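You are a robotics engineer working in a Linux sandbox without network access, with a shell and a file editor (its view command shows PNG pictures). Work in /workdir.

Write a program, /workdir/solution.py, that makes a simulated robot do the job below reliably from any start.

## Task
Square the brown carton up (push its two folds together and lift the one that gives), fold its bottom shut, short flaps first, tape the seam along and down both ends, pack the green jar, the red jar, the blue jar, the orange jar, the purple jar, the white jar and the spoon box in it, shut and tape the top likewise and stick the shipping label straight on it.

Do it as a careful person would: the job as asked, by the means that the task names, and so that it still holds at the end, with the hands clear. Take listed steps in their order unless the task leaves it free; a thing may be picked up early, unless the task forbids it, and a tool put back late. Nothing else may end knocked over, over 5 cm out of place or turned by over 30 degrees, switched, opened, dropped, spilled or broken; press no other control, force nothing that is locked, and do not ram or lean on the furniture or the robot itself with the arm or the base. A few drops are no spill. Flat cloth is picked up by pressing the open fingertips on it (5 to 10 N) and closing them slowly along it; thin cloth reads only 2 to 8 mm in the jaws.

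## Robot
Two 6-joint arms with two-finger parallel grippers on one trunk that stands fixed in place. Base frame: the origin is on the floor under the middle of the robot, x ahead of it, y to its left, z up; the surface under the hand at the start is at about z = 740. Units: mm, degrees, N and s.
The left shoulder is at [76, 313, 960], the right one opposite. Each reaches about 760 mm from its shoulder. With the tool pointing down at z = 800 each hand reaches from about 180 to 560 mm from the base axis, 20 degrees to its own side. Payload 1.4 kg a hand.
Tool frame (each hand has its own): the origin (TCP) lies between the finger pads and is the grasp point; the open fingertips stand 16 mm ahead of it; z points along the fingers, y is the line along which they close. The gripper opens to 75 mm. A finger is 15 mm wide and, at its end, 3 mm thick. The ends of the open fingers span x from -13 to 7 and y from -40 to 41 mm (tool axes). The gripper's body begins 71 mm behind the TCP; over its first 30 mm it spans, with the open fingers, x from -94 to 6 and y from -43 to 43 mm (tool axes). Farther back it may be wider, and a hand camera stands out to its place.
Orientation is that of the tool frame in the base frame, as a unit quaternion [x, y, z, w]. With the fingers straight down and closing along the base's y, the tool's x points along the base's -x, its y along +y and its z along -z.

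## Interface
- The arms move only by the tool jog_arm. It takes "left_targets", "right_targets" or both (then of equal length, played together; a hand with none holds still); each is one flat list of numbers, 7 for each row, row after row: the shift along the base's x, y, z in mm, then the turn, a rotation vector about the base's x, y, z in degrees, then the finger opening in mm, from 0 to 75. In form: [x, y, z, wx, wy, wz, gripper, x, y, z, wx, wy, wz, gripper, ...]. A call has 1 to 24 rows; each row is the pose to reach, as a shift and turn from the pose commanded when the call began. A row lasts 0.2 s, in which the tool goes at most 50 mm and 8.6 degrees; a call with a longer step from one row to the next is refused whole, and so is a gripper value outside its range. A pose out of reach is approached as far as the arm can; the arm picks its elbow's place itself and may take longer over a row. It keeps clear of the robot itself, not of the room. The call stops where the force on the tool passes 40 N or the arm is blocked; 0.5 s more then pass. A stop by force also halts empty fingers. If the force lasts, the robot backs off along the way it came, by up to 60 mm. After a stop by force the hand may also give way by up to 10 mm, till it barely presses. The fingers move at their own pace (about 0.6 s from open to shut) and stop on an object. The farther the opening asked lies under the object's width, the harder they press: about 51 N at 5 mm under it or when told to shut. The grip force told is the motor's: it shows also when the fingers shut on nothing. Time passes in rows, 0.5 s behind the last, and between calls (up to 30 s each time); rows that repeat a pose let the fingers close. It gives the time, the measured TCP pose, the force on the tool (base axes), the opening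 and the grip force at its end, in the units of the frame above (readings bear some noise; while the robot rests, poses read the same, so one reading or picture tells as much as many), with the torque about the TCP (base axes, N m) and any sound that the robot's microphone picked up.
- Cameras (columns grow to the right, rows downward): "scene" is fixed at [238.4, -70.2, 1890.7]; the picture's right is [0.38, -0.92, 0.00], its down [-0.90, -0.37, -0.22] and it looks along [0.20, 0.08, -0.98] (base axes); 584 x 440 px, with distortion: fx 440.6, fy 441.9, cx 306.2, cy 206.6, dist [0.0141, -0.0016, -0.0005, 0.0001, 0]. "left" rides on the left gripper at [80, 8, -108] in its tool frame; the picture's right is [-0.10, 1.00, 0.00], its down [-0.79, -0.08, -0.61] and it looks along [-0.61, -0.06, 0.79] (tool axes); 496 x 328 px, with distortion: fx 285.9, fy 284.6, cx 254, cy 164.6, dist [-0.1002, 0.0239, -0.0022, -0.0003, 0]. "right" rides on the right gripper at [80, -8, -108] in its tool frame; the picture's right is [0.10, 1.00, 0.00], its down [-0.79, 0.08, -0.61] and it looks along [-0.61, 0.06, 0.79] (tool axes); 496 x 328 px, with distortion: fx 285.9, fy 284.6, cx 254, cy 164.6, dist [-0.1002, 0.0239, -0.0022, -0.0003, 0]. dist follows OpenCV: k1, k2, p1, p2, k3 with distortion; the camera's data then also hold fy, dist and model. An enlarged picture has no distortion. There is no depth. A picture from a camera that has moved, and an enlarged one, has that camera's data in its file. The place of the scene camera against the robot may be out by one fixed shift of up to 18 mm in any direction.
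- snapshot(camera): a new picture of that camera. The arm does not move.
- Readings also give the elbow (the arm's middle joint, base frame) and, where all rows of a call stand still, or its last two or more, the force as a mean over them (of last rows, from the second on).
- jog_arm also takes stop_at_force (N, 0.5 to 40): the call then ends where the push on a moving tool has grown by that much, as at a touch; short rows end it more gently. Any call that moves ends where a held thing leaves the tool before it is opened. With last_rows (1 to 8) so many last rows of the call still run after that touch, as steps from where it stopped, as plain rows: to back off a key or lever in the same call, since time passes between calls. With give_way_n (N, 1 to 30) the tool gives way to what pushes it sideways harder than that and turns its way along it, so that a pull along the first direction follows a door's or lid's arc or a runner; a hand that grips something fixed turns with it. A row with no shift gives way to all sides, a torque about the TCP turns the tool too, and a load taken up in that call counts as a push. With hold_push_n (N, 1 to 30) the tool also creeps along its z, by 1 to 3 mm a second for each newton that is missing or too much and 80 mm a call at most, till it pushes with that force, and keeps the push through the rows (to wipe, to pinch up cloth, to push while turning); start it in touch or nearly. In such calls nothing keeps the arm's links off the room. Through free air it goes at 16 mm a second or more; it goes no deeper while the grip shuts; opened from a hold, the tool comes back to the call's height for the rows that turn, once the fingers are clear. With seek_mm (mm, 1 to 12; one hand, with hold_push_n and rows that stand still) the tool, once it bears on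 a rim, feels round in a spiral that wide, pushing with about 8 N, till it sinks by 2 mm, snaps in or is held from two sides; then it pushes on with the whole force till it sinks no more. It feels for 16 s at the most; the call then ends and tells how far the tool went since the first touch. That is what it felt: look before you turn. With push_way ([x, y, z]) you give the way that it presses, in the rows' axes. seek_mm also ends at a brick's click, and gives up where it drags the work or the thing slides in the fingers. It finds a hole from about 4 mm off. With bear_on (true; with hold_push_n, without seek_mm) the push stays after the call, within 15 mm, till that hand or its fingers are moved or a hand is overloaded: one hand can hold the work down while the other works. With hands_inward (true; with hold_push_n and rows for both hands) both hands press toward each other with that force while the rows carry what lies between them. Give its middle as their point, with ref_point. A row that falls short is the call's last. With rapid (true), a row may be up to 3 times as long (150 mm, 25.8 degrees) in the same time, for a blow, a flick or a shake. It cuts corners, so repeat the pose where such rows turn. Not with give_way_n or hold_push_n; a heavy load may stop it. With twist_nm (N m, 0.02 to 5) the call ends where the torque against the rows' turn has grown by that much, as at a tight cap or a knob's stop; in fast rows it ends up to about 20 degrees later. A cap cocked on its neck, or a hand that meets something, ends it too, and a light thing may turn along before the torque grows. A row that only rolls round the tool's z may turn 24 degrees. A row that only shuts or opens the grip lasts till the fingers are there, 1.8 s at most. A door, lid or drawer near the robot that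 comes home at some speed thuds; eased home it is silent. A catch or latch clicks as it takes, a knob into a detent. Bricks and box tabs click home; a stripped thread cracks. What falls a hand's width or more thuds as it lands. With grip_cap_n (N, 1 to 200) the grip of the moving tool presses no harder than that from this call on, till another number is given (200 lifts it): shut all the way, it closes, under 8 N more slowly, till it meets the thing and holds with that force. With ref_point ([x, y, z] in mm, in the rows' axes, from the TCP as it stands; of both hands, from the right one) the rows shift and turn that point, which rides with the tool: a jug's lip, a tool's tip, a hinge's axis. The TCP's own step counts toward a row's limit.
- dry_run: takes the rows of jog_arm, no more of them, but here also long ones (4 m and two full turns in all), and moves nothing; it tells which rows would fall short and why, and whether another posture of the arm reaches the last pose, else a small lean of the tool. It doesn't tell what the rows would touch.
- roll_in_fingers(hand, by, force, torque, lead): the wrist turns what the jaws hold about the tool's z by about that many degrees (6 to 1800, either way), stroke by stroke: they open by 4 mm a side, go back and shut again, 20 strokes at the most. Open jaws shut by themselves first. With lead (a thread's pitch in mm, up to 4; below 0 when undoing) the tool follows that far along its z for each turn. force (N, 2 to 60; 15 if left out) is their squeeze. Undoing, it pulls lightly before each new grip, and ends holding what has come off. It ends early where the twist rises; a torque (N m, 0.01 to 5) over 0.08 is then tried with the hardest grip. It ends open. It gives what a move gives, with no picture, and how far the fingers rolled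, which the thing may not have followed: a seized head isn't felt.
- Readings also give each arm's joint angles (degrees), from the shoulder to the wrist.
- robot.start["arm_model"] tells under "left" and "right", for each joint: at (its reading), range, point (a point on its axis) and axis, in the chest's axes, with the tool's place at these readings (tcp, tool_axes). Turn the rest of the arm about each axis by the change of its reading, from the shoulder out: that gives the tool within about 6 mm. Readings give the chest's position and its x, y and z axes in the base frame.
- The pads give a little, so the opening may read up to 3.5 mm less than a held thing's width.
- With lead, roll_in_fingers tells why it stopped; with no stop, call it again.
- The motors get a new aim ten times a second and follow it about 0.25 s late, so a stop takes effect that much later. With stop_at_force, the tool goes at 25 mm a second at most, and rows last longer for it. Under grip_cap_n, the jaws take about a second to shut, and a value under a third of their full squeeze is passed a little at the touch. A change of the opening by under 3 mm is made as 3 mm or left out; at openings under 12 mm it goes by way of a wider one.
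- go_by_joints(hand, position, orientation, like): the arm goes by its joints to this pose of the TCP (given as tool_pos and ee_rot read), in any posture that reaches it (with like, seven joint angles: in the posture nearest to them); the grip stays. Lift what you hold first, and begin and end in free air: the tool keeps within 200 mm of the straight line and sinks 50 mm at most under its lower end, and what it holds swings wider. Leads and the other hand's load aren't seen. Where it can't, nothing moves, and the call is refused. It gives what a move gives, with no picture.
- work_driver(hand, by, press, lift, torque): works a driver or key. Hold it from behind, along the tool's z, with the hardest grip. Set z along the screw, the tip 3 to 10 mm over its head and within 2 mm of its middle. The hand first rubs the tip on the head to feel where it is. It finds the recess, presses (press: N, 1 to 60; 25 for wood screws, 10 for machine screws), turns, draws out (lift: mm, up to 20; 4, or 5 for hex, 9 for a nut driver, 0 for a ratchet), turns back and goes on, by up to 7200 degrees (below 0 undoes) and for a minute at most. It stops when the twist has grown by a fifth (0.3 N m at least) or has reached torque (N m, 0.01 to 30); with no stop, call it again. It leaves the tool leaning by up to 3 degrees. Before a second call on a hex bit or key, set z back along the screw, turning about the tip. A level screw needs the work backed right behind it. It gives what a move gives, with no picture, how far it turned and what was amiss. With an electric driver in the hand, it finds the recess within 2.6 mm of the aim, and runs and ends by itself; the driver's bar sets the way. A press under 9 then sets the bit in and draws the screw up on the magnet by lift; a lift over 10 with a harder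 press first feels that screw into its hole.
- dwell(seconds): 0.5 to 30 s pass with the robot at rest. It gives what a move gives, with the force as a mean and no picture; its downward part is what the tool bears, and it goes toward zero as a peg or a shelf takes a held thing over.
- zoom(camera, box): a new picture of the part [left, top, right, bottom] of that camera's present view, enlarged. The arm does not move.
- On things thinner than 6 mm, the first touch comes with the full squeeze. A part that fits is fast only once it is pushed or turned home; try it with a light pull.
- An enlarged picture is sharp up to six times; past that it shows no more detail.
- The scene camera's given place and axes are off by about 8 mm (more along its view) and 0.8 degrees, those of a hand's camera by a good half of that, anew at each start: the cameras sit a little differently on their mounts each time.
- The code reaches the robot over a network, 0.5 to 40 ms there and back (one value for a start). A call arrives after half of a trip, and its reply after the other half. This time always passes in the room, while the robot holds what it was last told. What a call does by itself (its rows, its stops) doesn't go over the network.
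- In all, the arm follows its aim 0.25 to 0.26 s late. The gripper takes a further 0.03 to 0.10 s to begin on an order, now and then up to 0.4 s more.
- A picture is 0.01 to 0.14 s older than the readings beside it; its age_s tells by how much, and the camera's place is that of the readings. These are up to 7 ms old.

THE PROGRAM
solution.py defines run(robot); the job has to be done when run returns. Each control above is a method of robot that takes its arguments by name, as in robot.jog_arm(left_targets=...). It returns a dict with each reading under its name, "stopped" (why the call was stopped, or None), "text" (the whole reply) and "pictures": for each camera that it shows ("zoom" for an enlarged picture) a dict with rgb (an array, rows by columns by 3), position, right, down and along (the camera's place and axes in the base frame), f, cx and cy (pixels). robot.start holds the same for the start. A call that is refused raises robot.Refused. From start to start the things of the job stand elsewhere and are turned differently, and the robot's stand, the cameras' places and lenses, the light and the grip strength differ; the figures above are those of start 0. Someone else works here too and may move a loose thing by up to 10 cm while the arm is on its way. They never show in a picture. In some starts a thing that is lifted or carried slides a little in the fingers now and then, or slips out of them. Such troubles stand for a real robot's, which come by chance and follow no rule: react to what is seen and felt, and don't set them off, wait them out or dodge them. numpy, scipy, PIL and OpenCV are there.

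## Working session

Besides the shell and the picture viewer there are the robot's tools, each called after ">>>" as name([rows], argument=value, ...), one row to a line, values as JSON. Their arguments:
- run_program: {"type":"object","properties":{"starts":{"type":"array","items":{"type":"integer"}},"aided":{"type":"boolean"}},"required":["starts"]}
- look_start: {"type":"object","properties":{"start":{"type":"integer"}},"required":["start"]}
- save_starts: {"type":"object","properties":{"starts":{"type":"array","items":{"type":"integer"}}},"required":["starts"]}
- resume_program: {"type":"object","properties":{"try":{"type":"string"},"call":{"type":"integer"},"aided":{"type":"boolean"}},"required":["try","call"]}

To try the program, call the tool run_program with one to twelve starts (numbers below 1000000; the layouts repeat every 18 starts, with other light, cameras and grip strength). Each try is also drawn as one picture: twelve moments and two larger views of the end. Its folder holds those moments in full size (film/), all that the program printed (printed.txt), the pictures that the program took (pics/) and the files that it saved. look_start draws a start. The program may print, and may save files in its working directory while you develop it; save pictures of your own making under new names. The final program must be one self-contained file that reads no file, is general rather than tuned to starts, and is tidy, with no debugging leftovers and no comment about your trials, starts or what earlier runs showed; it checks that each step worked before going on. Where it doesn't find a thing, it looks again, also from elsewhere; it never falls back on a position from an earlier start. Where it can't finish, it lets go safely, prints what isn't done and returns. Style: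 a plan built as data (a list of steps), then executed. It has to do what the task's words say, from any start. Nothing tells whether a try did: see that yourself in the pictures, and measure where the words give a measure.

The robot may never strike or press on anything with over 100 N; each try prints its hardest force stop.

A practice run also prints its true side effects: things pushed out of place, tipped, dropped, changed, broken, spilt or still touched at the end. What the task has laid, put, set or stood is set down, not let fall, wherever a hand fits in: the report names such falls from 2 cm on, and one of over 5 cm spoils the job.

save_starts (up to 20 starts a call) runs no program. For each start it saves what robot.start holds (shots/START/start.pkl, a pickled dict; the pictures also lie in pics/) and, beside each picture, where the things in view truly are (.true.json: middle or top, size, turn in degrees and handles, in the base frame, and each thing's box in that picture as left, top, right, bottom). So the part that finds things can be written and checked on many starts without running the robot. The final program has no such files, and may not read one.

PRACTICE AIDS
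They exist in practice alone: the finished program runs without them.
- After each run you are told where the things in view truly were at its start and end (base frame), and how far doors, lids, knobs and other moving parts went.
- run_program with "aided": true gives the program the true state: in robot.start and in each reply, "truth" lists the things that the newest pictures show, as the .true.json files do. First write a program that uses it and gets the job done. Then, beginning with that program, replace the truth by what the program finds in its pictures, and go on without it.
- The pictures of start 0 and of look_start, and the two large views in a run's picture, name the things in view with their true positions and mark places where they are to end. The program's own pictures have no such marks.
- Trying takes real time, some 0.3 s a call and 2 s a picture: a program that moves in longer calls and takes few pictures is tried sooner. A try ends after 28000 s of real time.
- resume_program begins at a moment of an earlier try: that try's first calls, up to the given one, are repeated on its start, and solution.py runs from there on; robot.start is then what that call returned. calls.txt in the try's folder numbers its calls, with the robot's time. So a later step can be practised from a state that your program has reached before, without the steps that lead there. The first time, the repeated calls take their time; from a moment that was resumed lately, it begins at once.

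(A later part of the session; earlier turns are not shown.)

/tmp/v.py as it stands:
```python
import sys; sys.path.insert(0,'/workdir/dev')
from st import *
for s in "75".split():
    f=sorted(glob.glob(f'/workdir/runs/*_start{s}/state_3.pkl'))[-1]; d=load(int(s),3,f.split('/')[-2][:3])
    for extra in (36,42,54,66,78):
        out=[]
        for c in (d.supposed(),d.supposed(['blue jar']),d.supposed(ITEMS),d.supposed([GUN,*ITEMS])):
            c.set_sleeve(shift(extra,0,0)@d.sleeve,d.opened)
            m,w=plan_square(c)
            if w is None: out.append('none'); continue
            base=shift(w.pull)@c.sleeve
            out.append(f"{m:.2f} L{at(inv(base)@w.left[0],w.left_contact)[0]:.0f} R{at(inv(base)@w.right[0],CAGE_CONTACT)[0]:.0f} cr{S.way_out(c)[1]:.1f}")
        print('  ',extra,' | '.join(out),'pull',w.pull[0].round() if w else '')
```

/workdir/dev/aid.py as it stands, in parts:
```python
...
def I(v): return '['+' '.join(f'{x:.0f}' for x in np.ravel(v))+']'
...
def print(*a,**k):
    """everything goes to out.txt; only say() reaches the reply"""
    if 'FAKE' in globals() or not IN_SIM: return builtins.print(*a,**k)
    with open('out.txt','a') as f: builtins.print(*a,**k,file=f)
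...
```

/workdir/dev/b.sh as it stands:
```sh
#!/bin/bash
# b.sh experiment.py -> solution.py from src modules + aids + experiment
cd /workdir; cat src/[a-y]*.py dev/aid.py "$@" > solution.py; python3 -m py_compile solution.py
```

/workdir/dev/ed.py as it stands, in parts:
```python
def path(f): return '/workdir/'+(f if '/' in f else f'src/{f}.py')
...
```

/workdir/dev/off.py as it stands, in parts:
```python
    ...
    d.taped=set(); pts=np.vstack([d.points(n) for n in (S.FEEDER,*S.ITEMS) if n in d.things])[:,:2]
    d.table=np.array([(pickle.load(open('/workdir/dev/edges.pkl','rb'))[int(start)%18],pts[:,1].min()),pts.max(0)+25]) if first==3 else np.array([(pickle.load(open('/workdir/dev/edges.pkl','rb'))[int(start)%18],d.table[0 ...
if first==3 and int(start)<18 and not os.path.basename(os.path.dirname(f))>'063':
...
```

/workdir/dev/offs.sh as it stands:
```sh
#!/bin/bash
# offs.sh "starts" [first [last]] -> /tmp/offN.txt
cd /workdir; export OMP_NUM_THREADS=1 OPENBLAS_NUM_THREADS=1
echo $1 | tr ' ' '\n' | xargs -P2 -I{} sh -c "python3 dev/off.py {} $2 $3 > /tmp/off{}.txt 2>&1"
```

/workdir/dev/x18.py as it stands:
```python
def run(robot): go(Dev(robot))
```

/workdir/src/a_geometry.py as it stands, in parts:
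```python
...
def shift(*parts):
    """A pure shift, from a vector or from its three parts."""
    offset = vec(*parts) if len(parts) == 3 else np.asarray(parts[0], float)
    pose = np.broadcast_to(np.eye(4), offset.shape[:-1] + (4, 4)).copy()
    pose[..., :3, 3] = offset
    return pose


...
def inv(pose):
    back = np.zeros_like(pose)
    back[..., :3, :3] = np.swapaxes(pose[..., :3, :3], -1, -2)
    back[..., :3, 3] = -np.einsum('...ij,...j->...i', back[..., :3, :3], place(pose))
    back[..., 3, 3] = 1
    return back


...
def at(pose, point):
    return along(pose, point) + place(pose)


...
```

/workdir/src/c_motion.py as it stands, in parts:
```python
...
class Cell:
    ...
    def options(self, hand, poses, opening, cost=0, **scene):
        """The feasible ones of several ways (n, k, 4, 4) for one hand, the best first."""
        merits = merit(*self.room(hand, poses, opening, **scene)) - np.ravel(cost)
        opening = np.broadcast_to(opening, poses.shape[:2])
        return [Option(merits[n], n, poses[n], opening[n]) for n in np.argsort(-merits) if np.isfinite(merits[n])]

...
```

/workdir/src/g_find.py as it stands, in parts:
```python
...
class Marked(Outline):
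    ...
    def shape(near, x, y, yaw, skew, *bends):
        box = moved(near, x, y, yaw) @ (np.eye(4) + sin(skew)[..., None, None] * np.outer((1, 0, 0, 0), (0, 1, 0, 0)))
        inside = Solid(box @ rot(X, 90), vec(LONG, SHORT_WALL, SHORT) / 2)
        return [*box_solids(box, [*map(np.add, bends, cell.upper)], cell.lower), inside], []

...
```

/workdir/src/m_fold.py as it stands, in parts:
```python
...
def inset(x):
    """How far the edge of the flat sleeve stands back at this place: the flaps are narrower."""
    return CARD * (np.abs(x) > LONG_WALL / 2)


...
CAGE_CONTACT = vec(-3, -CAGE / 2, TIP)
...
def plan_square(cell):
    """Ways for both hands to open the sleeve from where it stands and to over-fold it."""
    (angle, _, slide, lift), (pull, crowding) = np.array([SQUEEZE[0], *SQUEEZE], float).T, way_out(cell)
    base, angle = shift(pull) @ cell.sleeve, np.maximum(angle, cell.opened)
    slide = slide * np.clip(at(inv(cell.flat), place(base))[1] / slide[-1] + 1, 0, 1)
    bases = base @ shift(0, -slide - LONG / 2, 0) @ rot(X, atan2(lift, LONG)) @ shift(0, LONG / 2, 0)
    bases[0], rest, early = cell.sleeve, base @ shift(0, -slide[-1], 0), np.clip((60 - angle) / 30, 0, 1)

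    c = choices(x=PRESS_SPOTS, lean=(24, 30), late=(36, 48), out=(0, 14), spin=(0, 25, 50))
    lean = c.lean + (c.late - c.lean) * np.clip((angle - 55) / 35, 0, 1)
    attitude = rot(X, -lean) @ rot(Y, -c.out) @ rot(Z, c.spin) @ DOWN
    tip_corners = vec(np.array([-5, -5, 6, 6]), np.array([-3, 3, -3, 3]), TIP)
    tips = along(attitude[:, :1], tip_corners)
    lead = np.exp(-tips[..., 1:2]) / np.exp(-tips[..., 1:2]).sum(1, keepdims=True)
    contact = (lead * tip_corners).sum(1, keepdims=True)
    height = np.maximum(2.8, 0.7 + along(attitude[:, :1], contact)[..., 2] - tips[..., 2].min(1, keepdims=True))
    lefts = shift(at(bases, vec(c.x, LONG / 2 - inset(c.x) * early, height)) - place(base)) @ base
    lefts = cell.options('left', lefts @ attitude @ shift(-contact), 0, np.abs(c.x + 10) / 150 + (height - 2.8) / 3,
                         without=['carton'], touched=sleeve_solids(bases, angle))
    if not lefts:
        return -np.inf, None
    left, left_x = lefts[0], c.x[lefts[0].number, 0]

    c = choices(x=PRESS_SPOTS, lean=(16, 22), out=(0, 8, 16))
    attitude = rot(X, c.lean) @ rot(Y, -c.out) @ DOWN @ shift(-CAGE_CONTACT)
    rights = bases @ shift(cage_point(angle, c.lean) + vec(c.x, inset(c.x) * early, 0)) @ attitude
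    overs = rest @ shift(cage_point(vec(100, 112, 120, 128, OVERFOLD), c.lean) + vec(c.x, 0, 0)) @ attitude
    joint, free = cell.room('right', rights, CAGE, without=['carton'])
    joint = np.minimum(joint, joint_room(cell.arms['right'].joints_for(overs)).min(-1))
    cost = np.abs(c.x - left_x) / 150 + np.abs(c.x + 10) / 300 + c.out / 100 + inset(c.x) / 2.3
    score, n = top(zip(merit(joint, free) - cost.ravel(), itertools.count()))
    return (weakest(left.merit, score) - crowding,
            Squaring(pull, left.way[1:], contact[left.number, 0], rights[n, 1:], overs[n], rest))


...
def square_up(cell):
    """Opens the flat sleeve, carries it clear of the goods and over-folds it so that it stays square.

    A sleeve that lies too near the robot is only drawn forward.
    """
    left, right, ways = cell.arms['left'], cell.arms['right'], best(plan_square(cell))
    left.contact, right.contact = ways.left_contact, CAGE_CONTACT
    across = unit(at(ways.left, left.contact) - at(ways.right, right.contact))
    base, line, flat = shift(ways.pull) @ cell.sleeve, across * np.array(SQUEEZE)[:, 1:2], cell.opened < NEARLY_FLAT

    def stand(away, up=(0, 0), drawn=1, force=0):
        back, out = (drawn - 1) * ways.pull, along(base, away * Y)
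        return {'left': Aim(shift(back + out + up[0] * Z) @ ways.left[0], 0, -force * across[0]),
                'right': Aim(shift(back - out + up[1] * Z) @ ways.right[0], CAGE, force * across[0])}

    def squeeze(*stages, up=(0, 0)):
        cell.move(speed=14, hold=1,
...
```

```bash
cd /workdir; ls runs/070_start78/pics | grep png | awk -F_ '$1>=236 && $1<=290' | tr '\n' ' '; cat dev/v.py | head -20; sed -n 1,65p src/d_carton.py
```

```text
254_scene.png 257_left.png 261_right.png 266_scene.png 284_zoom.png 287_scene.png 288_scene.png import sys; sys.path.insert(0,'/workdir')
from solution import *
ims=[]
for spec in sys.argv[1:]:
    run,a,b=spec.split(':')
    for v in load_views(f'runs/{run}/views.pkl'):
        if int(a)<=v.n<=int(b):
            im=cv2.resize(v.rgb,(496,328)); im=np.uint8(np.clip(im*min(2,235/np.percentile(im,99)),0,255))
            cv2.putText(im,f'{run[4:]} {v.n} {getattr(v,"hand","scene")}',(4,14),0,0.5,(255,255,0)); ims.append(im)
while len(ims)%3: ims.append(0*ims[0])
cv2.imwrite('pics/m.png',np.vstack([np.hstack(ims[i:i+3]) for i in range(0,len(ims),3)])[...,::-1])
# ---------------------------------------------------------------------------------------------
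# The carton's shape
# ---------------------------------------------------------------------------------------------

LONG, SHORT, CARD, FLAP = 220, 150, 3.5, 75
LONG_WALL, SHORT_WALL = 91, 84
HALF_FLAT = LONG_WALL / 2 + FLAP
FLAT_HEIGHT, FLAT_ANGLE, OVERFOLD = 12.5, 2, 134
CREASE_TORQUE = 1.55
SHORT_FLAPS, LONG_FLAPS = (0, 2), (1, 3)
UPRIGHT, SHUT = (0, 0, 0, 0), (90, 90, 90, 90)
LYING = shift(0, 0, SHORT / 2 + CARD) @ rot(Z, 90) @ rot(X, 90)


def right_fold(angle):
    """The rising fold of a sleeve that lies on a long wall, whose middle is the origin."""
    return vec(0, -LONG / 2 - SHORT * cos(angle), CARD + SHORT * sin(angle))


def sleeve_solids(base, angle):
    """The four sides, flaps included, of a lying sleeve that is opened by this angle."""
    low, top = base @ shift(0, -LONG / 2, CARD), base @ shift(right_fold(angle))
    across = shift(0, LONG, 0)
    return [block(low, (-HALF_FLAT, 0, -CARD), (HALF_FLAT, LONG, 0)),
            block(top, (-HALF_FLAT, 0, 0), (HALF_FLAT, LONG, CARD)),
            block(low @ rot(X, -angle), (-HALF_FLAT, -SHORT, -CARD), (HALF_FLAT, 0, 0)),
            block(low @ across @ rot(X, -angle), (-HALF_FLAT, -SHORT, 0), (HALF_FLAT, 0, CARD))]


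def hinge(box, side):
    """The frame of an upper flap's crease: x along it, y inward, z along the unfolded flap.

    A box's frame lies in its middle, x along the seam, z up; side 0 is the one at +x.
    """
    out, up = (SHORT, LONG_WALL) if side in LONG_FLAPS else (LONG, SHORT_WALL)
    return box @ rot(Z, 90 * side) @ shift(out / 2, 0, up / 2) @ rot(Z, 90)


def flap_solid(box, side, angle):
    half = (LONG if side in LONG_FLAPS else SHORT) / 2 - CARD
    return block(hinge(box, side) @ rot(X, -np.asarray(angle)), (-half, -CARD, 0), (half, 0, FLAP))


def wall_solid(box, side):
    half, height = (LONG / 2, LONG_WALL) if side in LONG_FLAPS else (SHORT / 2, SHORT_WALL)
    return block(hinge(box, side), (-half, -CARD, -height), (half, 0, 0))


def box_solids(box, upper=UPRIGHT, lower=UPRIGHT):
    return ([flap_solid(box, side, upper[side]) for side in range(4)]
            + [wall_solid(box, side) for side in range(4)]
            + [flap_solid(box @ rot(X, 180), side, lower[side]) for side in range(4)])


def extent(flaps):
    """How far one end of the box, with its flaps at these angles, reaches from the middle."""
    return LONG_WALL / 2 + max(CARD, FLAP * cos(flaps[1]), FLAP * cos(flaps[3]))


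def box_outline(above, below):
    """Points, as balls, all over a box that reaches this far above and below its middle."""
    grid = choices(x=np.linspace(-1, 1, 7), y=np.linspace(-1, 1, 5), z=np.linspace(-1, 1, 7))
    points = np.hstack(grid)
    x, y, z = points[(np.abs(points) == 1).any(-1)].T
    return vec(x * (LONG / 2 + CARD), y * (SHORT / 2 + CARD), (above - below + z * (above + below)) / 2, 0)
```

```bash
cd /workdir; python3 - <<'EOF'
import cv2,numpy as np,json,sys
sys.path.insert(0,'/workdir')
P='runs/070_start78/pics/'
z=cv2.imread(P+'284_zoom.png'); s=cv2.imread(P+'287_scene.png')
print(z.shape)
s=cv2.resize(s[130:400,200:560],None,fx=2,fy=2)
h=max(z.shape[0],s.shape[0]); pad=lambda a:np.pad(a,((0,h-a.shape[0]),(0,0),(0,0)))
cv2.imwrite('pics/m.png',np.hstack([pad(z),pad(s)]))
EOF
for r in runs/06[89]_* runs/070_*; do echo "$(basename $r) $(grep -A1 -m1 '] over' $r/out.txt | tr '\n' ' ' | sed 's/.*|R//' | cut -c1-110) => $(grep -A1 -m1 '] released' $r/out.txt | tail -1 | cut -c1-70)"; done
```

```text
(443, 584, 3)
068_start54  p[430 -195 844] e[-8 0 0] F[ 1.9  0.6 -7.1] w35      lw=135 rw=135 rbf=2 [480 -176 742] y-87 t0  =>      lw=92 rw=92 [482 -175 742] y-87 t0
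068_start56  p[371 -10 844] e[-5 2 1] F[ 1.3 -0.5 -5.7] w34      lw=135 rw=2? rbf=2 [398 134 742] y-88 t0  =>      lw=92 rw=92 [398 134 742] y-88 t0
068_start57  => 
068_start59  p[442 -184 850] e[-4 2 5] F[  1.8   0.6 -12.4] w33      lw=135 rw=135 [473 -45 742] y-90 t0  =>      lw=90 rw=90 [478 -184 742] y-91 t0
068_start61  p[305 -137 850] e[-2 2 5] F[  0.9   2.  -15.2] w34      lw=135 rw=135 [313 -137 742] y-91 t0  =>      lw=90 rw=90 [313 -138 742] y-91 t0
068_start62  p[322 -86 850] e[-2 -1 5] F[  0.7   2.9 -15.4] w34      lw=135 rw=135 [352 -87 742] y-93 t0  =>      lw=90 rw=90 [352 -87 742] y-93 t0
068_start66  p[347 -92 849] e[-4 0 4] F[  2.4   2.3 -13.5] w34      lw=135 rw=2? [398 -84 742] y-89 t0  =>      lw=90 rw=90 [398 -84 742] y-89 t0
068_start69  p[479 -188 851] e[-1 2 6] F[  0.6   0.6 -11.3] w34      lw=135 rw=135 [424 -54 742] y-71 t0  =>      lw=90 rw=90 [475 -186 742] y-76 t0
068_start70  p[496 -130 845] e[2 2 2] F[ 0.  -0.1 -5.5] w35      lw=135 rw=135 [468 -105 742] y-104 t0  =>      lw=92 rw=92 [468 -106 742] y-103 t0
068_start71  p[307 -65 850] e[0 2 5] F[ -1.    1.7 -12.2] w34      lw=135 rw=135 [303 -56 742] y-93 t0  =>      lw=90 rw=90 [303 -56 742] y-93 t0
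069_start72  p[434 -192 845] e[-5 2 1] F[ 1.  -0.3 -5.5] w34      lw=135 rw=135 [482 -184 742] y-86 t0  =>      lw=83 rw=83 rbf=-4 [473 -214 763] y-82 t11
069_start73  p[456 -86 849] e[-1 -1 7] F[  0.4   3.3 -13.6] w34      lw=135 rw=135 [446 47 742] y-82 t0  =>      lw=90 rw=90 [466 -79 742] y-82 t0
069_start75  p[358 63 843] e[-0 -3 1] F[-0.2  0.7 -5.5] w34      lw=135 rw=2? [300 82 742] y-96 t0  =>      lw=93 rw=93 [300 84 742] y-95 t0
069_start76  p[405 -97 850] e[-5 -5 4] F[  1.9   3.1 -13. ] w34      lw=135 rw=135 rbf=2 [415 54 742] y-78 t0  =>      lw=90 rw=90 [445 -82 742] y-75 t0
069_start81  p[491 27 851] e[-2 3 5] F[ 1.   0.1 -7.6] w34      lw=135 rw=2? [461 17 742] y-70 t0  =>      lw=90 rw=90 [461 17 742] y-70 t0
069_start82  p[294 -16 850] e[-1 3 4] F[ -0.1   1.7 -11. ] w33      lw=135 rw=2? [304 -13 742] y-95 t0  =>      lw=90 rw=90 [304 -13 742] y-95 t0
069_start83  p[469 -3 851] e[-4 1 5] F[  1.3   1.2 -10. ] w34      lw=135 rw=2? [509 17 742] y-68 t0  =>      lw=90 rw=90 [511 17 742] y-68 t0
069_start86  p[489 -84 852] e[1 3 6] F[  0.8   0.8 -10.1] w34      lw=135 rw=135 [518 53 742] y-90 t0  =>      lw=90 rw=90 [520 -82 742] y-89 t0
069_start87  p[478 -190 851] e[1 0 6] F[  0.9   1.4 -11.7] w34      lw=135 rw=2? [455 -192 742] y-77 t0  =>      lw=90 rw=2? [455 -195 742] y-77 t0
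069_start88  p[495 -131 851] e[1 -1 6] F[  1.2   1.8 -11.2] w34      lw=135 rw=135 [490 -126 742] y-97 t0  =>      lw=90 rw=90 [490 -126 742] y-97 t0
070_start101  p[475 -2 851] e[-1 -1 6] F[  0.8   1.7 -10.2] w34      lw=135 rw=2? [508 15 742] y-67 t0  =>      lw=90 rw=2? [508 15 742] y-67 t0
070_start104  p[489 -86 851] e[1 2 6] F[  0.8   0.7 -10. ] w34      lw=135 rw=135 [518 53 742] y-90 t0  =>      lw=90 rw=90 [519 -85 742] y-91 t0
070_start105  p[478 -187 852] e[-0 1 6] F[  0.6   1.  -11.5] w33      lw=135 rw=135 [424 -54 742] y-71 t0  =>      lw=90 rw=90 [463 -189 742] y-75 t0
070_start106  p[496 -131 844] e[1 0 2] F[-0.1 -0.  -5.2] w34      lw=135 rw=135 [467 -104 742] y-109 t0  =>      lw=92 rw=92 [470 -105 742] y-108 t0
070_start78  p[329 -142 846] e[-4 -0 0] F[ 1.2  0.7 -6.8] w35      lw=135 rw=135 [382 -133 742] y-86 t0  =>      lw=84 rw=84 rbf=-3 [372 -164 762] y-82 t11
070_start85  => 
070_start90  p[431 -197 845] e[-8 -2 -0] F[ 1.7  0.8 -6.6] w34      lw=135 rw=2? [480 -177 742] y-87 t0  =>      lw=92 rw=2? [482 -174 742] y-87 t0
070_start91  p[451 -80 850] e[-2 3 4] F[-0.2 -0.1 -8.3] w34      lw=135 rw=135 [440 66 742] y-81 t0  =>      lw=90 rw=90 [461 -72 742] y-82 t0
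070_start93  p[323 69 850] e[1 -0 4] F[-0.6  0.6 -8.3] w34      lw=135 rw=2? [295 74 742] y-97 t0  =>      lw=90 rw=2? [294 73 742] y-97 t0
070_start99  p[494 22 851] e[-2 -3 5] F[ 0.9  1.7 -9. ] w34      lw=135 rw=2? [461 13 742] y-72 t0  =>      lw=90 rw=90 [461 13 742] y-72 t0
```

View /workdir/pics/m.png

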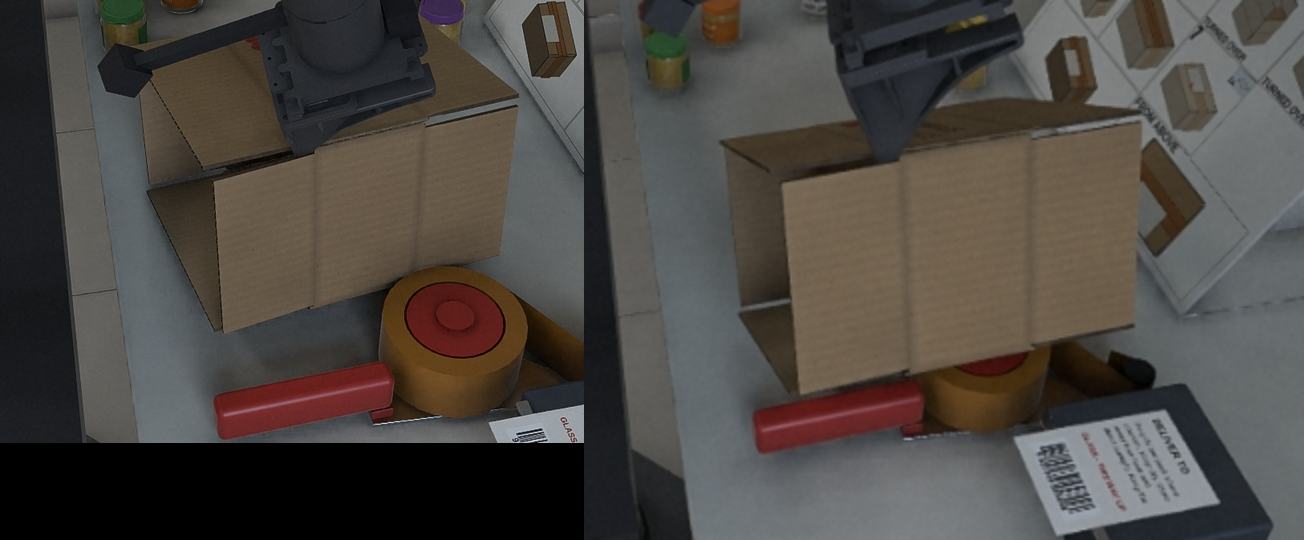

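```bash
cd /workdir; cat > /tmp/e2.py <<'EOF'
import sys; sys.path.insert(0,'/workdir/dev'); from ed import *
sub('m_fold','''    lefts = cell.options('left', lefts @ attitude @ shift(-contact), 0, np.abs(c.x + 10) / 150 + (height - 2.8) / 3,
''','''    cost = np.interp(np.abs(c.x), (0, 33, 57, 100), (0, 0.25, 1, 1.5)) + (height - 2.8) / 3
    lefts = cell.options('left', lefts @ attitude @ shift(-contact), 0, cost,
''')
sub('m_fold','''    cost = np.abs(c.x - left_x) / 150 + np.abs(c.x + 10) / 300 + c.out / 100 + inset(c.x) / 2.3
''','''    cost = np.interp(np.abs(c.x), (0, 17, 33, 100), (0, 0.15, 1.3, 2)) + np.abs(c.x - left_x) / 100 + c.out / 100
''')
sub('m_fold','''    """Ways for both hands to open the sleeve from where it stands and to over-fold it."""''',
'''    """Ways for both hands to open the sleeve from where it stands and to over-fold it.

    They press in line and near the middle, since a finger can catch in the slots between the flaps.
    """''')
sub('m_fold','''    left.contact, right.contact = ways.left_contact, CAGE_CONTACT
''','''    left.contact, right.contact = ways.left_contact, CAGE_CONTACT
    print('spots', *(I(at(inv(shift(ways.pull) @ cell.sleeve) @ w[0], a.contact)[0]) for w, a in ((ways.left, left), (ways.right, right))), round(plan_square(cell)[0], 2))  #dbg
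''')
EOF
python3 /tmp/e2.py; dev/b.sh dev/x18.py; L="90 91 56 93 76 59 78 61 62 99 82 101 66 31 104 105 106 71"; time dev/offs.sh "$L" 3 4; for s in $L; do echo "$s: $(grep -h '^park\|^move\|FAIL\|room\|Error\|^spots' /tmp/off$s.txt | sed 's/ left Hold.*//' | cut -c1-50 | tr '\n' '|') $(tail -1 /tmp/off$s.txt | sed 's/memory...//')"; done
```

```text
90: spots [-17] [-17] 1.32| 5 cpu 2
91: park 30 [395 -421 769] [44]|spots [-0] [-0] 1.83| 6 cpu 10
56: move green jar|spots [-0] [-0] 1.28| 7 cpu 5
93: move blue jar|spots [57] [57] 0.26|spots [17] [17] 1.75| 1 cpu 8
76: move purple jar|spots [-33] [-17] 1.26| 7 cpu 6
59: spots [-0] [-17] 1.22| 6 cpu 2
78: spots [-17] [-17] 1.29| 6 cpu 2
61: move blue jar|spots [-0] [-0] 1.13| 8 cpu 5
62: spots [-0] [-0] 1.44| 6 cpu 3
99: park 19 [292 -307 769] [89]|spots [0] [-0] 1.32| 6 cpu 6
82: spots [33] [0] 1.46| 6 cpu 2
101: park 10 [320 -318 769] [90]|spots [0] [-17] 0.76|FAILED 3 square the carton up ['the right arm cann| 2 cpu 4
66: spots [-17] [-17] 1.31| 6 cpu 2
31: move blue jar|spots [17] [-17] 1.09| 6 cpu 5
104: spots [-0] [-17] 1.2| 6 cpu 2
105: park 25 [380 -505 769] [38]|spots [33] [-0] 1.44| 1 cpu 8
106: move red jar|spots [-0] [0] 1.85| 9 cpu 5
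71: spots [-0] [-0] 1.93| 5 cpu 3
real	0m41.955s
user	1m17.789s
sys	0m2.583s
```

```bash
cd /workdir; ls; ls src; wc -l src/*.py; cat dev/final.py; cat /tmp/off101.txt | tail -30
```

```text
__pycache__
dev
pics
runs
shots
solution.py
src
start0
a_geometry.py
b_arm.py
c_motion.py
d_carton.py
e_sight.py
f_calibrate.py
g_find.py
h_survey.py
l_handle.py
m_fold.py
n_tape.py
o_pack.py
p_label.py
q_steps.py
r_plan.py
   200 src/a_geometry.py
   132 src/b_arm.py
   401 src/c_motion.py
    65 src/d_carton.py
   199 src/e_sight.py
   130 src/f_calibrate.py
   406 src/g_find.py
   176 src/h_survey.py
    54 src/l_handle.py
   455 src/m_fold.py
   235 src/n_tape.py
   243 src/o_pack.py
   116 src/p_label.py
   291 src/q_steps.py
    75 src/r_plan.py
  3178 total
"""src -> solution.py without the debugging lines"""
import glob,re,py_compile
parts=[''.join(l for l in open(f) if not l.rstrip().endswith('#dbg')).strip('\n') for f in sorted(glob.glob('/workdir/src/[a-y]*.py'))]
open('/workdir/solution.py','w').write('\n\n\n'.join(parts)+'\n'); py_compile.compile('/workdir/solution.py',doraise=True)
== 3 square the carton up [call 222 t=317 real 0 cpu 0 mem 94]
park 10 [320 -318 769] [90]
gun check True [0 0 0]
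spots [0] [-17] 0.76
tips (0, np.float64(0.0))
square the carton up: the right arm cannot reach
   at expect:33 < command_for:408 < play:511 < move:504 < square_up:1919 < square:2985 < attempt:3162 [246]
FAILED 3 square the carton up ['the right arm cannot reach']
memory 122 cpu 4
```

```bash
cd /workdir; cat src/q_steps.py src/r_plan.py
```

```text
# ---------------------------------------------------------------------------------------------
# Making room. What a step needs is told by a function that gives its merit in a supposed cell.
# ---------------------------------------------------------------------------------------------

Stand = namedtuple('Stand', 'x y yaw suits enough', defaults=(GOOD - 0.2,))


def make_room(cell, suits):
    """Sets those goods aside that stand in the way of a step."""
    here = suits(cell)
    if here >= FAIR:
        return
    away = movable(cell)
    wanted = min(FAIR, suits(cell.supposed(away)) - 0.3)
    expect(np.isfinite(wanted), 'there is no room for the hands', NoRoom)
    if here >= wanted:
        return
    for name in away[::-1]:
        if suits(cell.supposed(set(away) - {name})) >= wanted:
            away.remove(name)

    def harmless(pose):
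        then, before = cell.supposed(away), cell.supposed(['carton'])
        after = before.supposed()
        for supposed in (then, after):
            supposed.set_thing(name, pose)
        return (all(reach_merit(after, other) >= min(1.5, reach_merit(before, other)) for other in loose(cell))
                and suits(then) >= wanted)

    while away:
        name = away.pop()
        find_item(cell, name)
        move_item(cell, name, harmless)


def box_spots(cell, stand, tipping):
    """Free poses for the box, tipped by this angle, and their costs, which grow away from the wished stand."""
    attitude = rot(X, tipping) @ rot(Z, -heading(cell.box)) @ shift(-place(cell.box)) @ cell.box
    outline = carried(attitude, box_outline(extent(cell.upper), extent(cell.lower)))
    c = choices(x=range(300, 541, 20), y=range(-160, 161, 20), yaw=stand.yaw + np.arange(-24, 25, 8))
    spots = on_table(c.x, c.y, c.yaw)[:, 0] @ shift(0, 0, -outline[:, 2].min())
    balls = carried(spots, outline[::2])
    room = gap(balls, cell.solids('table', 'carton'))
    walls = carried(spots @ attitude, box_outline(LONG_WALL / 2, LONG_WALL / 2))
    overhang = np.maximum(0, 8 - cell.inside_table(walls).min(-1))
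    costs = (norm(vec(c.x - stand.x, c.y - stand.y, 4 * (c.yaw - stand.yaw)))[:, 0] / 400
             + np.maximum(0, 0.6 - room / 80) + overhang / 40)
    usable = (room > 12) & (overhang < 40)
    return spots[usable] @ attitude, costs[usable]


def move_merit(cell, stand, spot):
    score = stand.suits(cell.supposed(box=spot))
    return weakest(score, plan_carry(cell, spot)[0]) if np.isfinite(score) else score


def best_spot(cell, stand, tipping, suits):
    """The best pose found for the box; the longer the search, the less it asks for."""
    plans = []
    for spot, cost in itertools.islice(varied(*box_spots(cell, stand, tipping)), 150):
        plans.append((suits(spot) - cost / 2, spot))
        if top(plans)[0] > (GOOD - len(plans) / 20 if len(plans) < 36 else -np.inf):
            break
    return top(plans)


def plan_stand(cell, stand, tipping=0):
    return best_spot(cell, stand, tipping, partial(move_merit, cell, stand))


def by_way_of(cell, stand):
    """A stand half way to a good one, for a box that cannot be carried there in one go."""
    goal = best(best_spot(cell, stand, 0, lambda spot: stand.suits(cell.supposed(box=spot))))
    middle = blend(cell.box, goal, 0.5)
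    return Stand(*place(middle)[:2], heading(middle), lambda then: plan_carry(then, goal)[0])


def move_box(cell, stand, to_beat, tipping=0, clearing=True):
    """Carries the box to a stand, unless no move has more merit than `to_beat`; `clearing` lets it move goods aside."""
    score, spot = top([(to_beat, None), plan_stand(cell, stand, tipping)])
    if score < FAIR and clearing and loose(cell):
        better, spot = top([(score + 0.4, spot), plan_stand(cell.supposed(movable(cell)), stand, tipping)])
        if better > score + 0.4:
            make_room(cell, lambda then: move_merit(then, stand, spot))
    print('stand', round(to_beat, 2), round(score, 2))  #dbg
    if spot is None:
        return False
    carry(cell, spot)
    meant = cell.box
    find_box(cell)
    expect(cell.box[2, :3] @ meant[2, :3] > 0.5, 'the carton did not tip over as it should')
    return True


def wary(suits, cell):
    """The merit of a stand, which is less where the present step has gone wrong more than once."""
    near = sum(norm(place(cell.box - box)) + 3 * norm(turn_between(cell.box, box)) < 35 for box in cell.mishaps)
    return suits(cell) - 0.7 * max(0, near - 1)


def stand_box(cell, stand):
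    """Has the box stand where a step can be done."""
    stand = stand._replace(suits=partial(wary, stand.suits))
    for enough in (stand.enough, stand.enough, 0.3, 0.3, 0):
        here = stand.suits(cell)
        if here > min(enough, stand.enough):
            return
        if not move_box(cell, stand, weakest(here, 2.2) + 0.1):
            if np.isfinite(here):
                return
            half_way = by_way_of(cell.supposed(movable(cell)), stand)
            expect(move_box(cell, half_way, -np.inf), 'there is no room for the carton', NoRoom)


def tipping_merit(cell):
    """The merit of tipping the box over where it stands."""
    spots, costs = box_spots(cell, Stand(*place(cell.box)[:2], 90, None), 90)
    return plan_carry(cell, spots[costs.argmin()])[0] if len(spots) else -np.inf


def bottom_merit(cell):
    then = cell.supposed(upper=folded(cell, OVERFOLD_SHORT))
    return weakest(plan_flaps(cell, OVERFOLD_SHORT)[0], plan_flaps(then, SHUT_LONG)[0])


def item_merit(cell, name):
    return top((put.merit, None) for _, put in packing_ways(cell, name))[0]


def packing_merit(cell):
    """The merit of packing where the box stands; for the spoon box it can still be slid elsewhere."""
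    spread = cell.supposed(upper=folded(cell, SPREAD_SHORT))
    score = weakest(*(item_merit(spread, name) for name in ITEMS[1::2]), max(0.7, item_merit(spread, SPOON_BOX)))
    if np.isfinite(score):
        score += min([0] + [max(-1.2, reach_merit(spread, name) - 2) for name in loose(cell)])
        score = weakest(score, plan_flaps(cell, SPREAD_SHORT)[0], plan_flaps(spread, RAISE_SHORT)[0])
    return score


ANYWHERE = Stand(400, 0, 90, lambda cell: 2)
FOR_TIPPING = Stand(400, 0, 90, tipping_merit)
FOR_FOLDING = Stand(400, -10, 98, bottom_merit, 0.8)
FOR_SHUTTING = Stand(410, -30, 110, lambda cell: plan_flaps(cell, SHUT_LONG)[0], 0.6)
FOR_TAPING = Stand(430, -70, 146, lambda cell: plan_tape(cell)[0])
FOR_PACKING = Stand(400, 0, 98, packing_merit, 0.7)
FOR_SPREADING = Stand(400, 0, 98, lambda cell: plan_flaps(cell, SPREAD_SHORT)[0], 0.3)
FOR_RAISING = Stand(400, 0, 98, lambda cell: plan_flaps(cell, RAISE_SHORT)[0], 0.3)
FOR_TUCKING = Stand(410, -30, 110, lambda cell: plan_tuck(cell)[0])
FOR_LABELLING = Stand(420, -20, 110, lambda cell: plan_label(cell)[0])


# ---------------------------------------------------------------------------------------------
# The steps. Each ends with a look that shows whether it worked, and can be taken up again.
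# ---------------------------------------------------------------------------------------------

def squaring_merit(cell, gun=None):
    """The merit of squaring the carton; with the gun lying at this pose and the goods left out, if one is given."""
    if gun is not None:
        cell = cell.supposed(loose(cell))
        cell.set_thing(GUN, gun)
    return plan_square(cell)[0]


def square(cell):
    find_sleeve(cell)
    for _ in range(2):
        if cell.opened > 80:
            break
        if squaring_merit(cell, cell.poses[GUN]) < min(FAIR, squaring_merit(cell.supposed([GUN, *ITEMS])) - 0.3):
            find_gun(cell)
            park_gun(cell, partial(squaring_merit, cell))
        make_room(cell, squaring_merit)
        square_up(cell)
        find_sleeve(cell)
    expect(cell.opened > 80, 'the carton is not square')
    cell.set_box(cell.sleeve @ LYING)


def turn_up(cell, bottom, stand):
    """Tips the box over, away from the robot, until its bottom or its top is up."""
    while cell.box[2, 2] < 0.5 or cell.bottom_up != bottom:
        goal = stand if cell.box[2, 2] < 0.5 else FOR_TIPPING
        if not move_box(cell, goal, FAIR, 90, clearing=False):
            stand_box(cell, FOR_TIPPING)
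            expect(move_box(cell, goal, FAIR, 90, clearing=False) or move_box(cell, ANYWHERE, -np.inf, 90),
                   'there is no room to tip the carton')


def lag(cell, fold):
    """By how many degrees the flaps stand short of where a fold should leave them."""
    return max(fold.face * (fold.rest - cell.upper[side]) for side in fold.pair)


def fold_flaps(cell, fold, stand, slack=15):
    if lag(cell, fold) > slack:
        stand_box(cell, stand)
        push_flaps(cell, fold)
        find_box(cell)
    expect(lag(cell, fold) <= slack, 'the flaps did not go as far as they should')


def long_flaps_open(cell):
    return max(cell.upper[side] for side in LONG_FLAPS) < 28


def fold_bottom(cell):
    if long_flaps_open(cell):
        fold_flaps(cell, OVERFOLD_SHORT, FOR_FOLDING, 7)
    fold_flaps(cell, SHUT_LONG, FOR_SHUTTING)


def tape_seam(cell):
    if cell.bottom_up not in cell.taped:
        stand_box(cell, FOR_TAPING)
        find_gun(cell)
        if gun_access(cell, cell.poses[GUN], TAPE_GRASP) < 0.3:
            park_gun(cell)
        take_gun(cell, TAPE_GRASP)
        tape(cell)
        lay_gun(cell, cell.poses[GUN])
        cell.go_home('right')
        find_box(cell)
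    if not tape_shows(cell):
        cell.taped.remove(cell.bottom_up)
        cell.or_else = [cell.supposed(upper=folded(cell, SHUT_LONG))]
        raise Trouble('the tape does not lie on the seam')


def shade_merit(cell):
    """The merit of the room between the goods and what the spread flaps will cover."""
    shade = block(cell.box, (-LONG / 2 - 62, -SHORT / 2, -100), (LONG / 2 + 62, SHORT / 2, 100))
    return min([2] + [0.8 + gap(carried(cell.poses[name], item_balls(name)), [shade]) / 25 for name in loose(cell)])


def spread_top(cell):
    if lag(cell, SPREAD_SHORT) > 15:
        stand_box(cell, FOR_PACKING)
        with suppress(NoRoom):
            make_room(cell, shade_merit)
    fold_flaps(cell, SPREAD_SHORT, FOR_SPREADING)


def pack(cell, name):
    """Packs one item. If the box stands badly and its spread flaps leave no hold, they are raised to move it."""
    make_room(cell, lambda then: reach_merit(then.supposed(['carton']), name))
    try:
        stand_box(cell, FOR_PACKING._replace(suits=lambda then: min(item_merit(then, name), reach_merit(then, name))))
    except NoRoom:
        fold_flaps(cell, RAISE_SHORT, FOR_RAISING)
        spread_top(cell)
    find_item(cell, name)
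    if norm(place(cell.poses[name] - packed_pose(cell, name))) > 30:
        pack_item(cell, name)
        find_box(cell)
        expect(shows_packed(cell, name), f'the {name} does not show in the carton')
    cell.packed[name] = planned_seat(name)
    del cell.things[name]
    follow_packed(cell)
    pack_rep(cell)  #dbg


def fold_top(cell):
    if long_flaps_open(cell):
        stand_box(cell, FOR_TUCKING)
        tuck_flaps(cell)
        find_box(cell)
    expect(lag(cell, TUCK_SHORT) < 30 and not long_flaps_open(cell), 'the short flaps are not under a long one')
    fold_flaps(cell, SHUT_LONG, FOR_SHUTTING)


def label_box(cell):
    if cell.arms['right'].load.name != LABEL and not label_shows(cell, *label_goals(cell.box)):
        stand_box(cell, FOR_LABELLING)
        find_label(cell)
        expect(label_shows(cell, cell.poses[FEEDER]), 'there is no label on the feeder')
        take_label(cell)
    if cell.arms['right'].load.name == LABEL:
        stick_label(cell)
        find_box(cell)
    expect(label_shows(cell, *label_goals(cell.box)), 'the label does not show on the lid')


def return_gun(cell):
    stand_box(cell, ANYWHERE._replace(suits=lambda then: 1 + gun_access(then, cell.gun_home, TURN_GRASP)))
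    find_gun(cell)
    take_gun(cell, TURN_GRASP)
    lay_gun(cell, cell.gun_home)
    find_gun(cell)
    expect(norm(place(cell.poses[GUN] - cell.gun_home)) < 20, 'the tape gun is not back in its place')


# ---------------------------------------------------------------------------------------------
# The plan, and carrying it out
# ---------------------------------------------------------------------------------------------

Step = namedtuple('Step', 'name action arguments', defaults=((),))
PLAN = [
    Step('measure the arms against the carton and the board', calibrate),
    Step('find the things on the table', survey),
    Step('feel the height of the table', feel_table),
    Step('square the carton up', square),
    Step('stand it bottom up', turn_up, (True, FOR_FOLDING)),
    Step('fold the bottom shut', fold_bottom),
    Step('tape the bottom', tape_seam),
    Step('turn it right side up', turn_up, (False, FOR_PACKING)),
    Step('spread the short top flaps', spread_top),
    *(Step(f'pack the {name}', pack, (name,)) for name in ITEMS),
    Step('raise the short top flaps', fold_flaps, (RAISE_SHORT, FOR_RAISING)),
    Step('fold the top shut', fold_top),
    Step('tape the top', tape_seam),
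    Step('stick the label on', label_box),
    Step('put the tape gun back', return_gun),
]
TRIES = 8


def let_go(cell, keep=None):
    """After trouble: sets down what the hands hold, except the thing `keep`, and takes them out of the way."""
    for arm in cell.arms.values():
        arm.aim, arm.force, arm.contact = arm.pose, np.zeros(3), TIP * Z
    for hand, arm in cell.arms.items():
        opening = arm.opening if arm.load.name else max(arm.opening, 8)
        with suppress(Trouble):
            cell.move(speed=12, **{hand: [Aim(None, opening), Aim(shift(0, 0, 30) @ arm.aim @ shift(0, 0, -15))]})
    for hand in sorted(HANDS, key=lambda hand: bool(cell.arms[hand].load.name)):
        if cell.arms[hand].load.name not in (None, keep):
            put_back(cell, hand)
        cell.go_home(hand)


def start_over(cell):
    """After trouble: frees the hands, and looks again at the box and at the goods that were near them."""
    spots = np.array([place(arm.pose) for arm in cell.arms.values()])
    let_go(cell, keep=LABEL)
    if cell.box is not None:
        find_box(cell)
    for name in loose(cell):
        if norm(place(cell.poses[name]) - spots).min() < 150 and 'unknown' not in cell.things:
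            with suppress(Trouble):
                find_item(cell, name)


def attempt(cell, step):
    """Tries a step several times, and tells whether it worked."""
    cell.mishaps = []
    for number in range(TRIES):
        try:
            if number:
                start_over(cell)
            step.action(cell, *step.arguments)
            return True
        except Exception as trouble:
            print(f'{step.name}: {trouble}')
            cell.mishaps += [] if cell.box is None else [cell.box]
            cell.troubled()  #dbg
    return False


def run(robot):
    cell = Cell(robot)
    for number, step in enumerate(PLAN):
        if not attempt(cell, step):
            attempt(cell, Step('let go', let_go))
            print('Not done:', '; '.join(step.name for step in PLAN[number:]))
            return
    print('The carton is packed, taped and labelled.')
```

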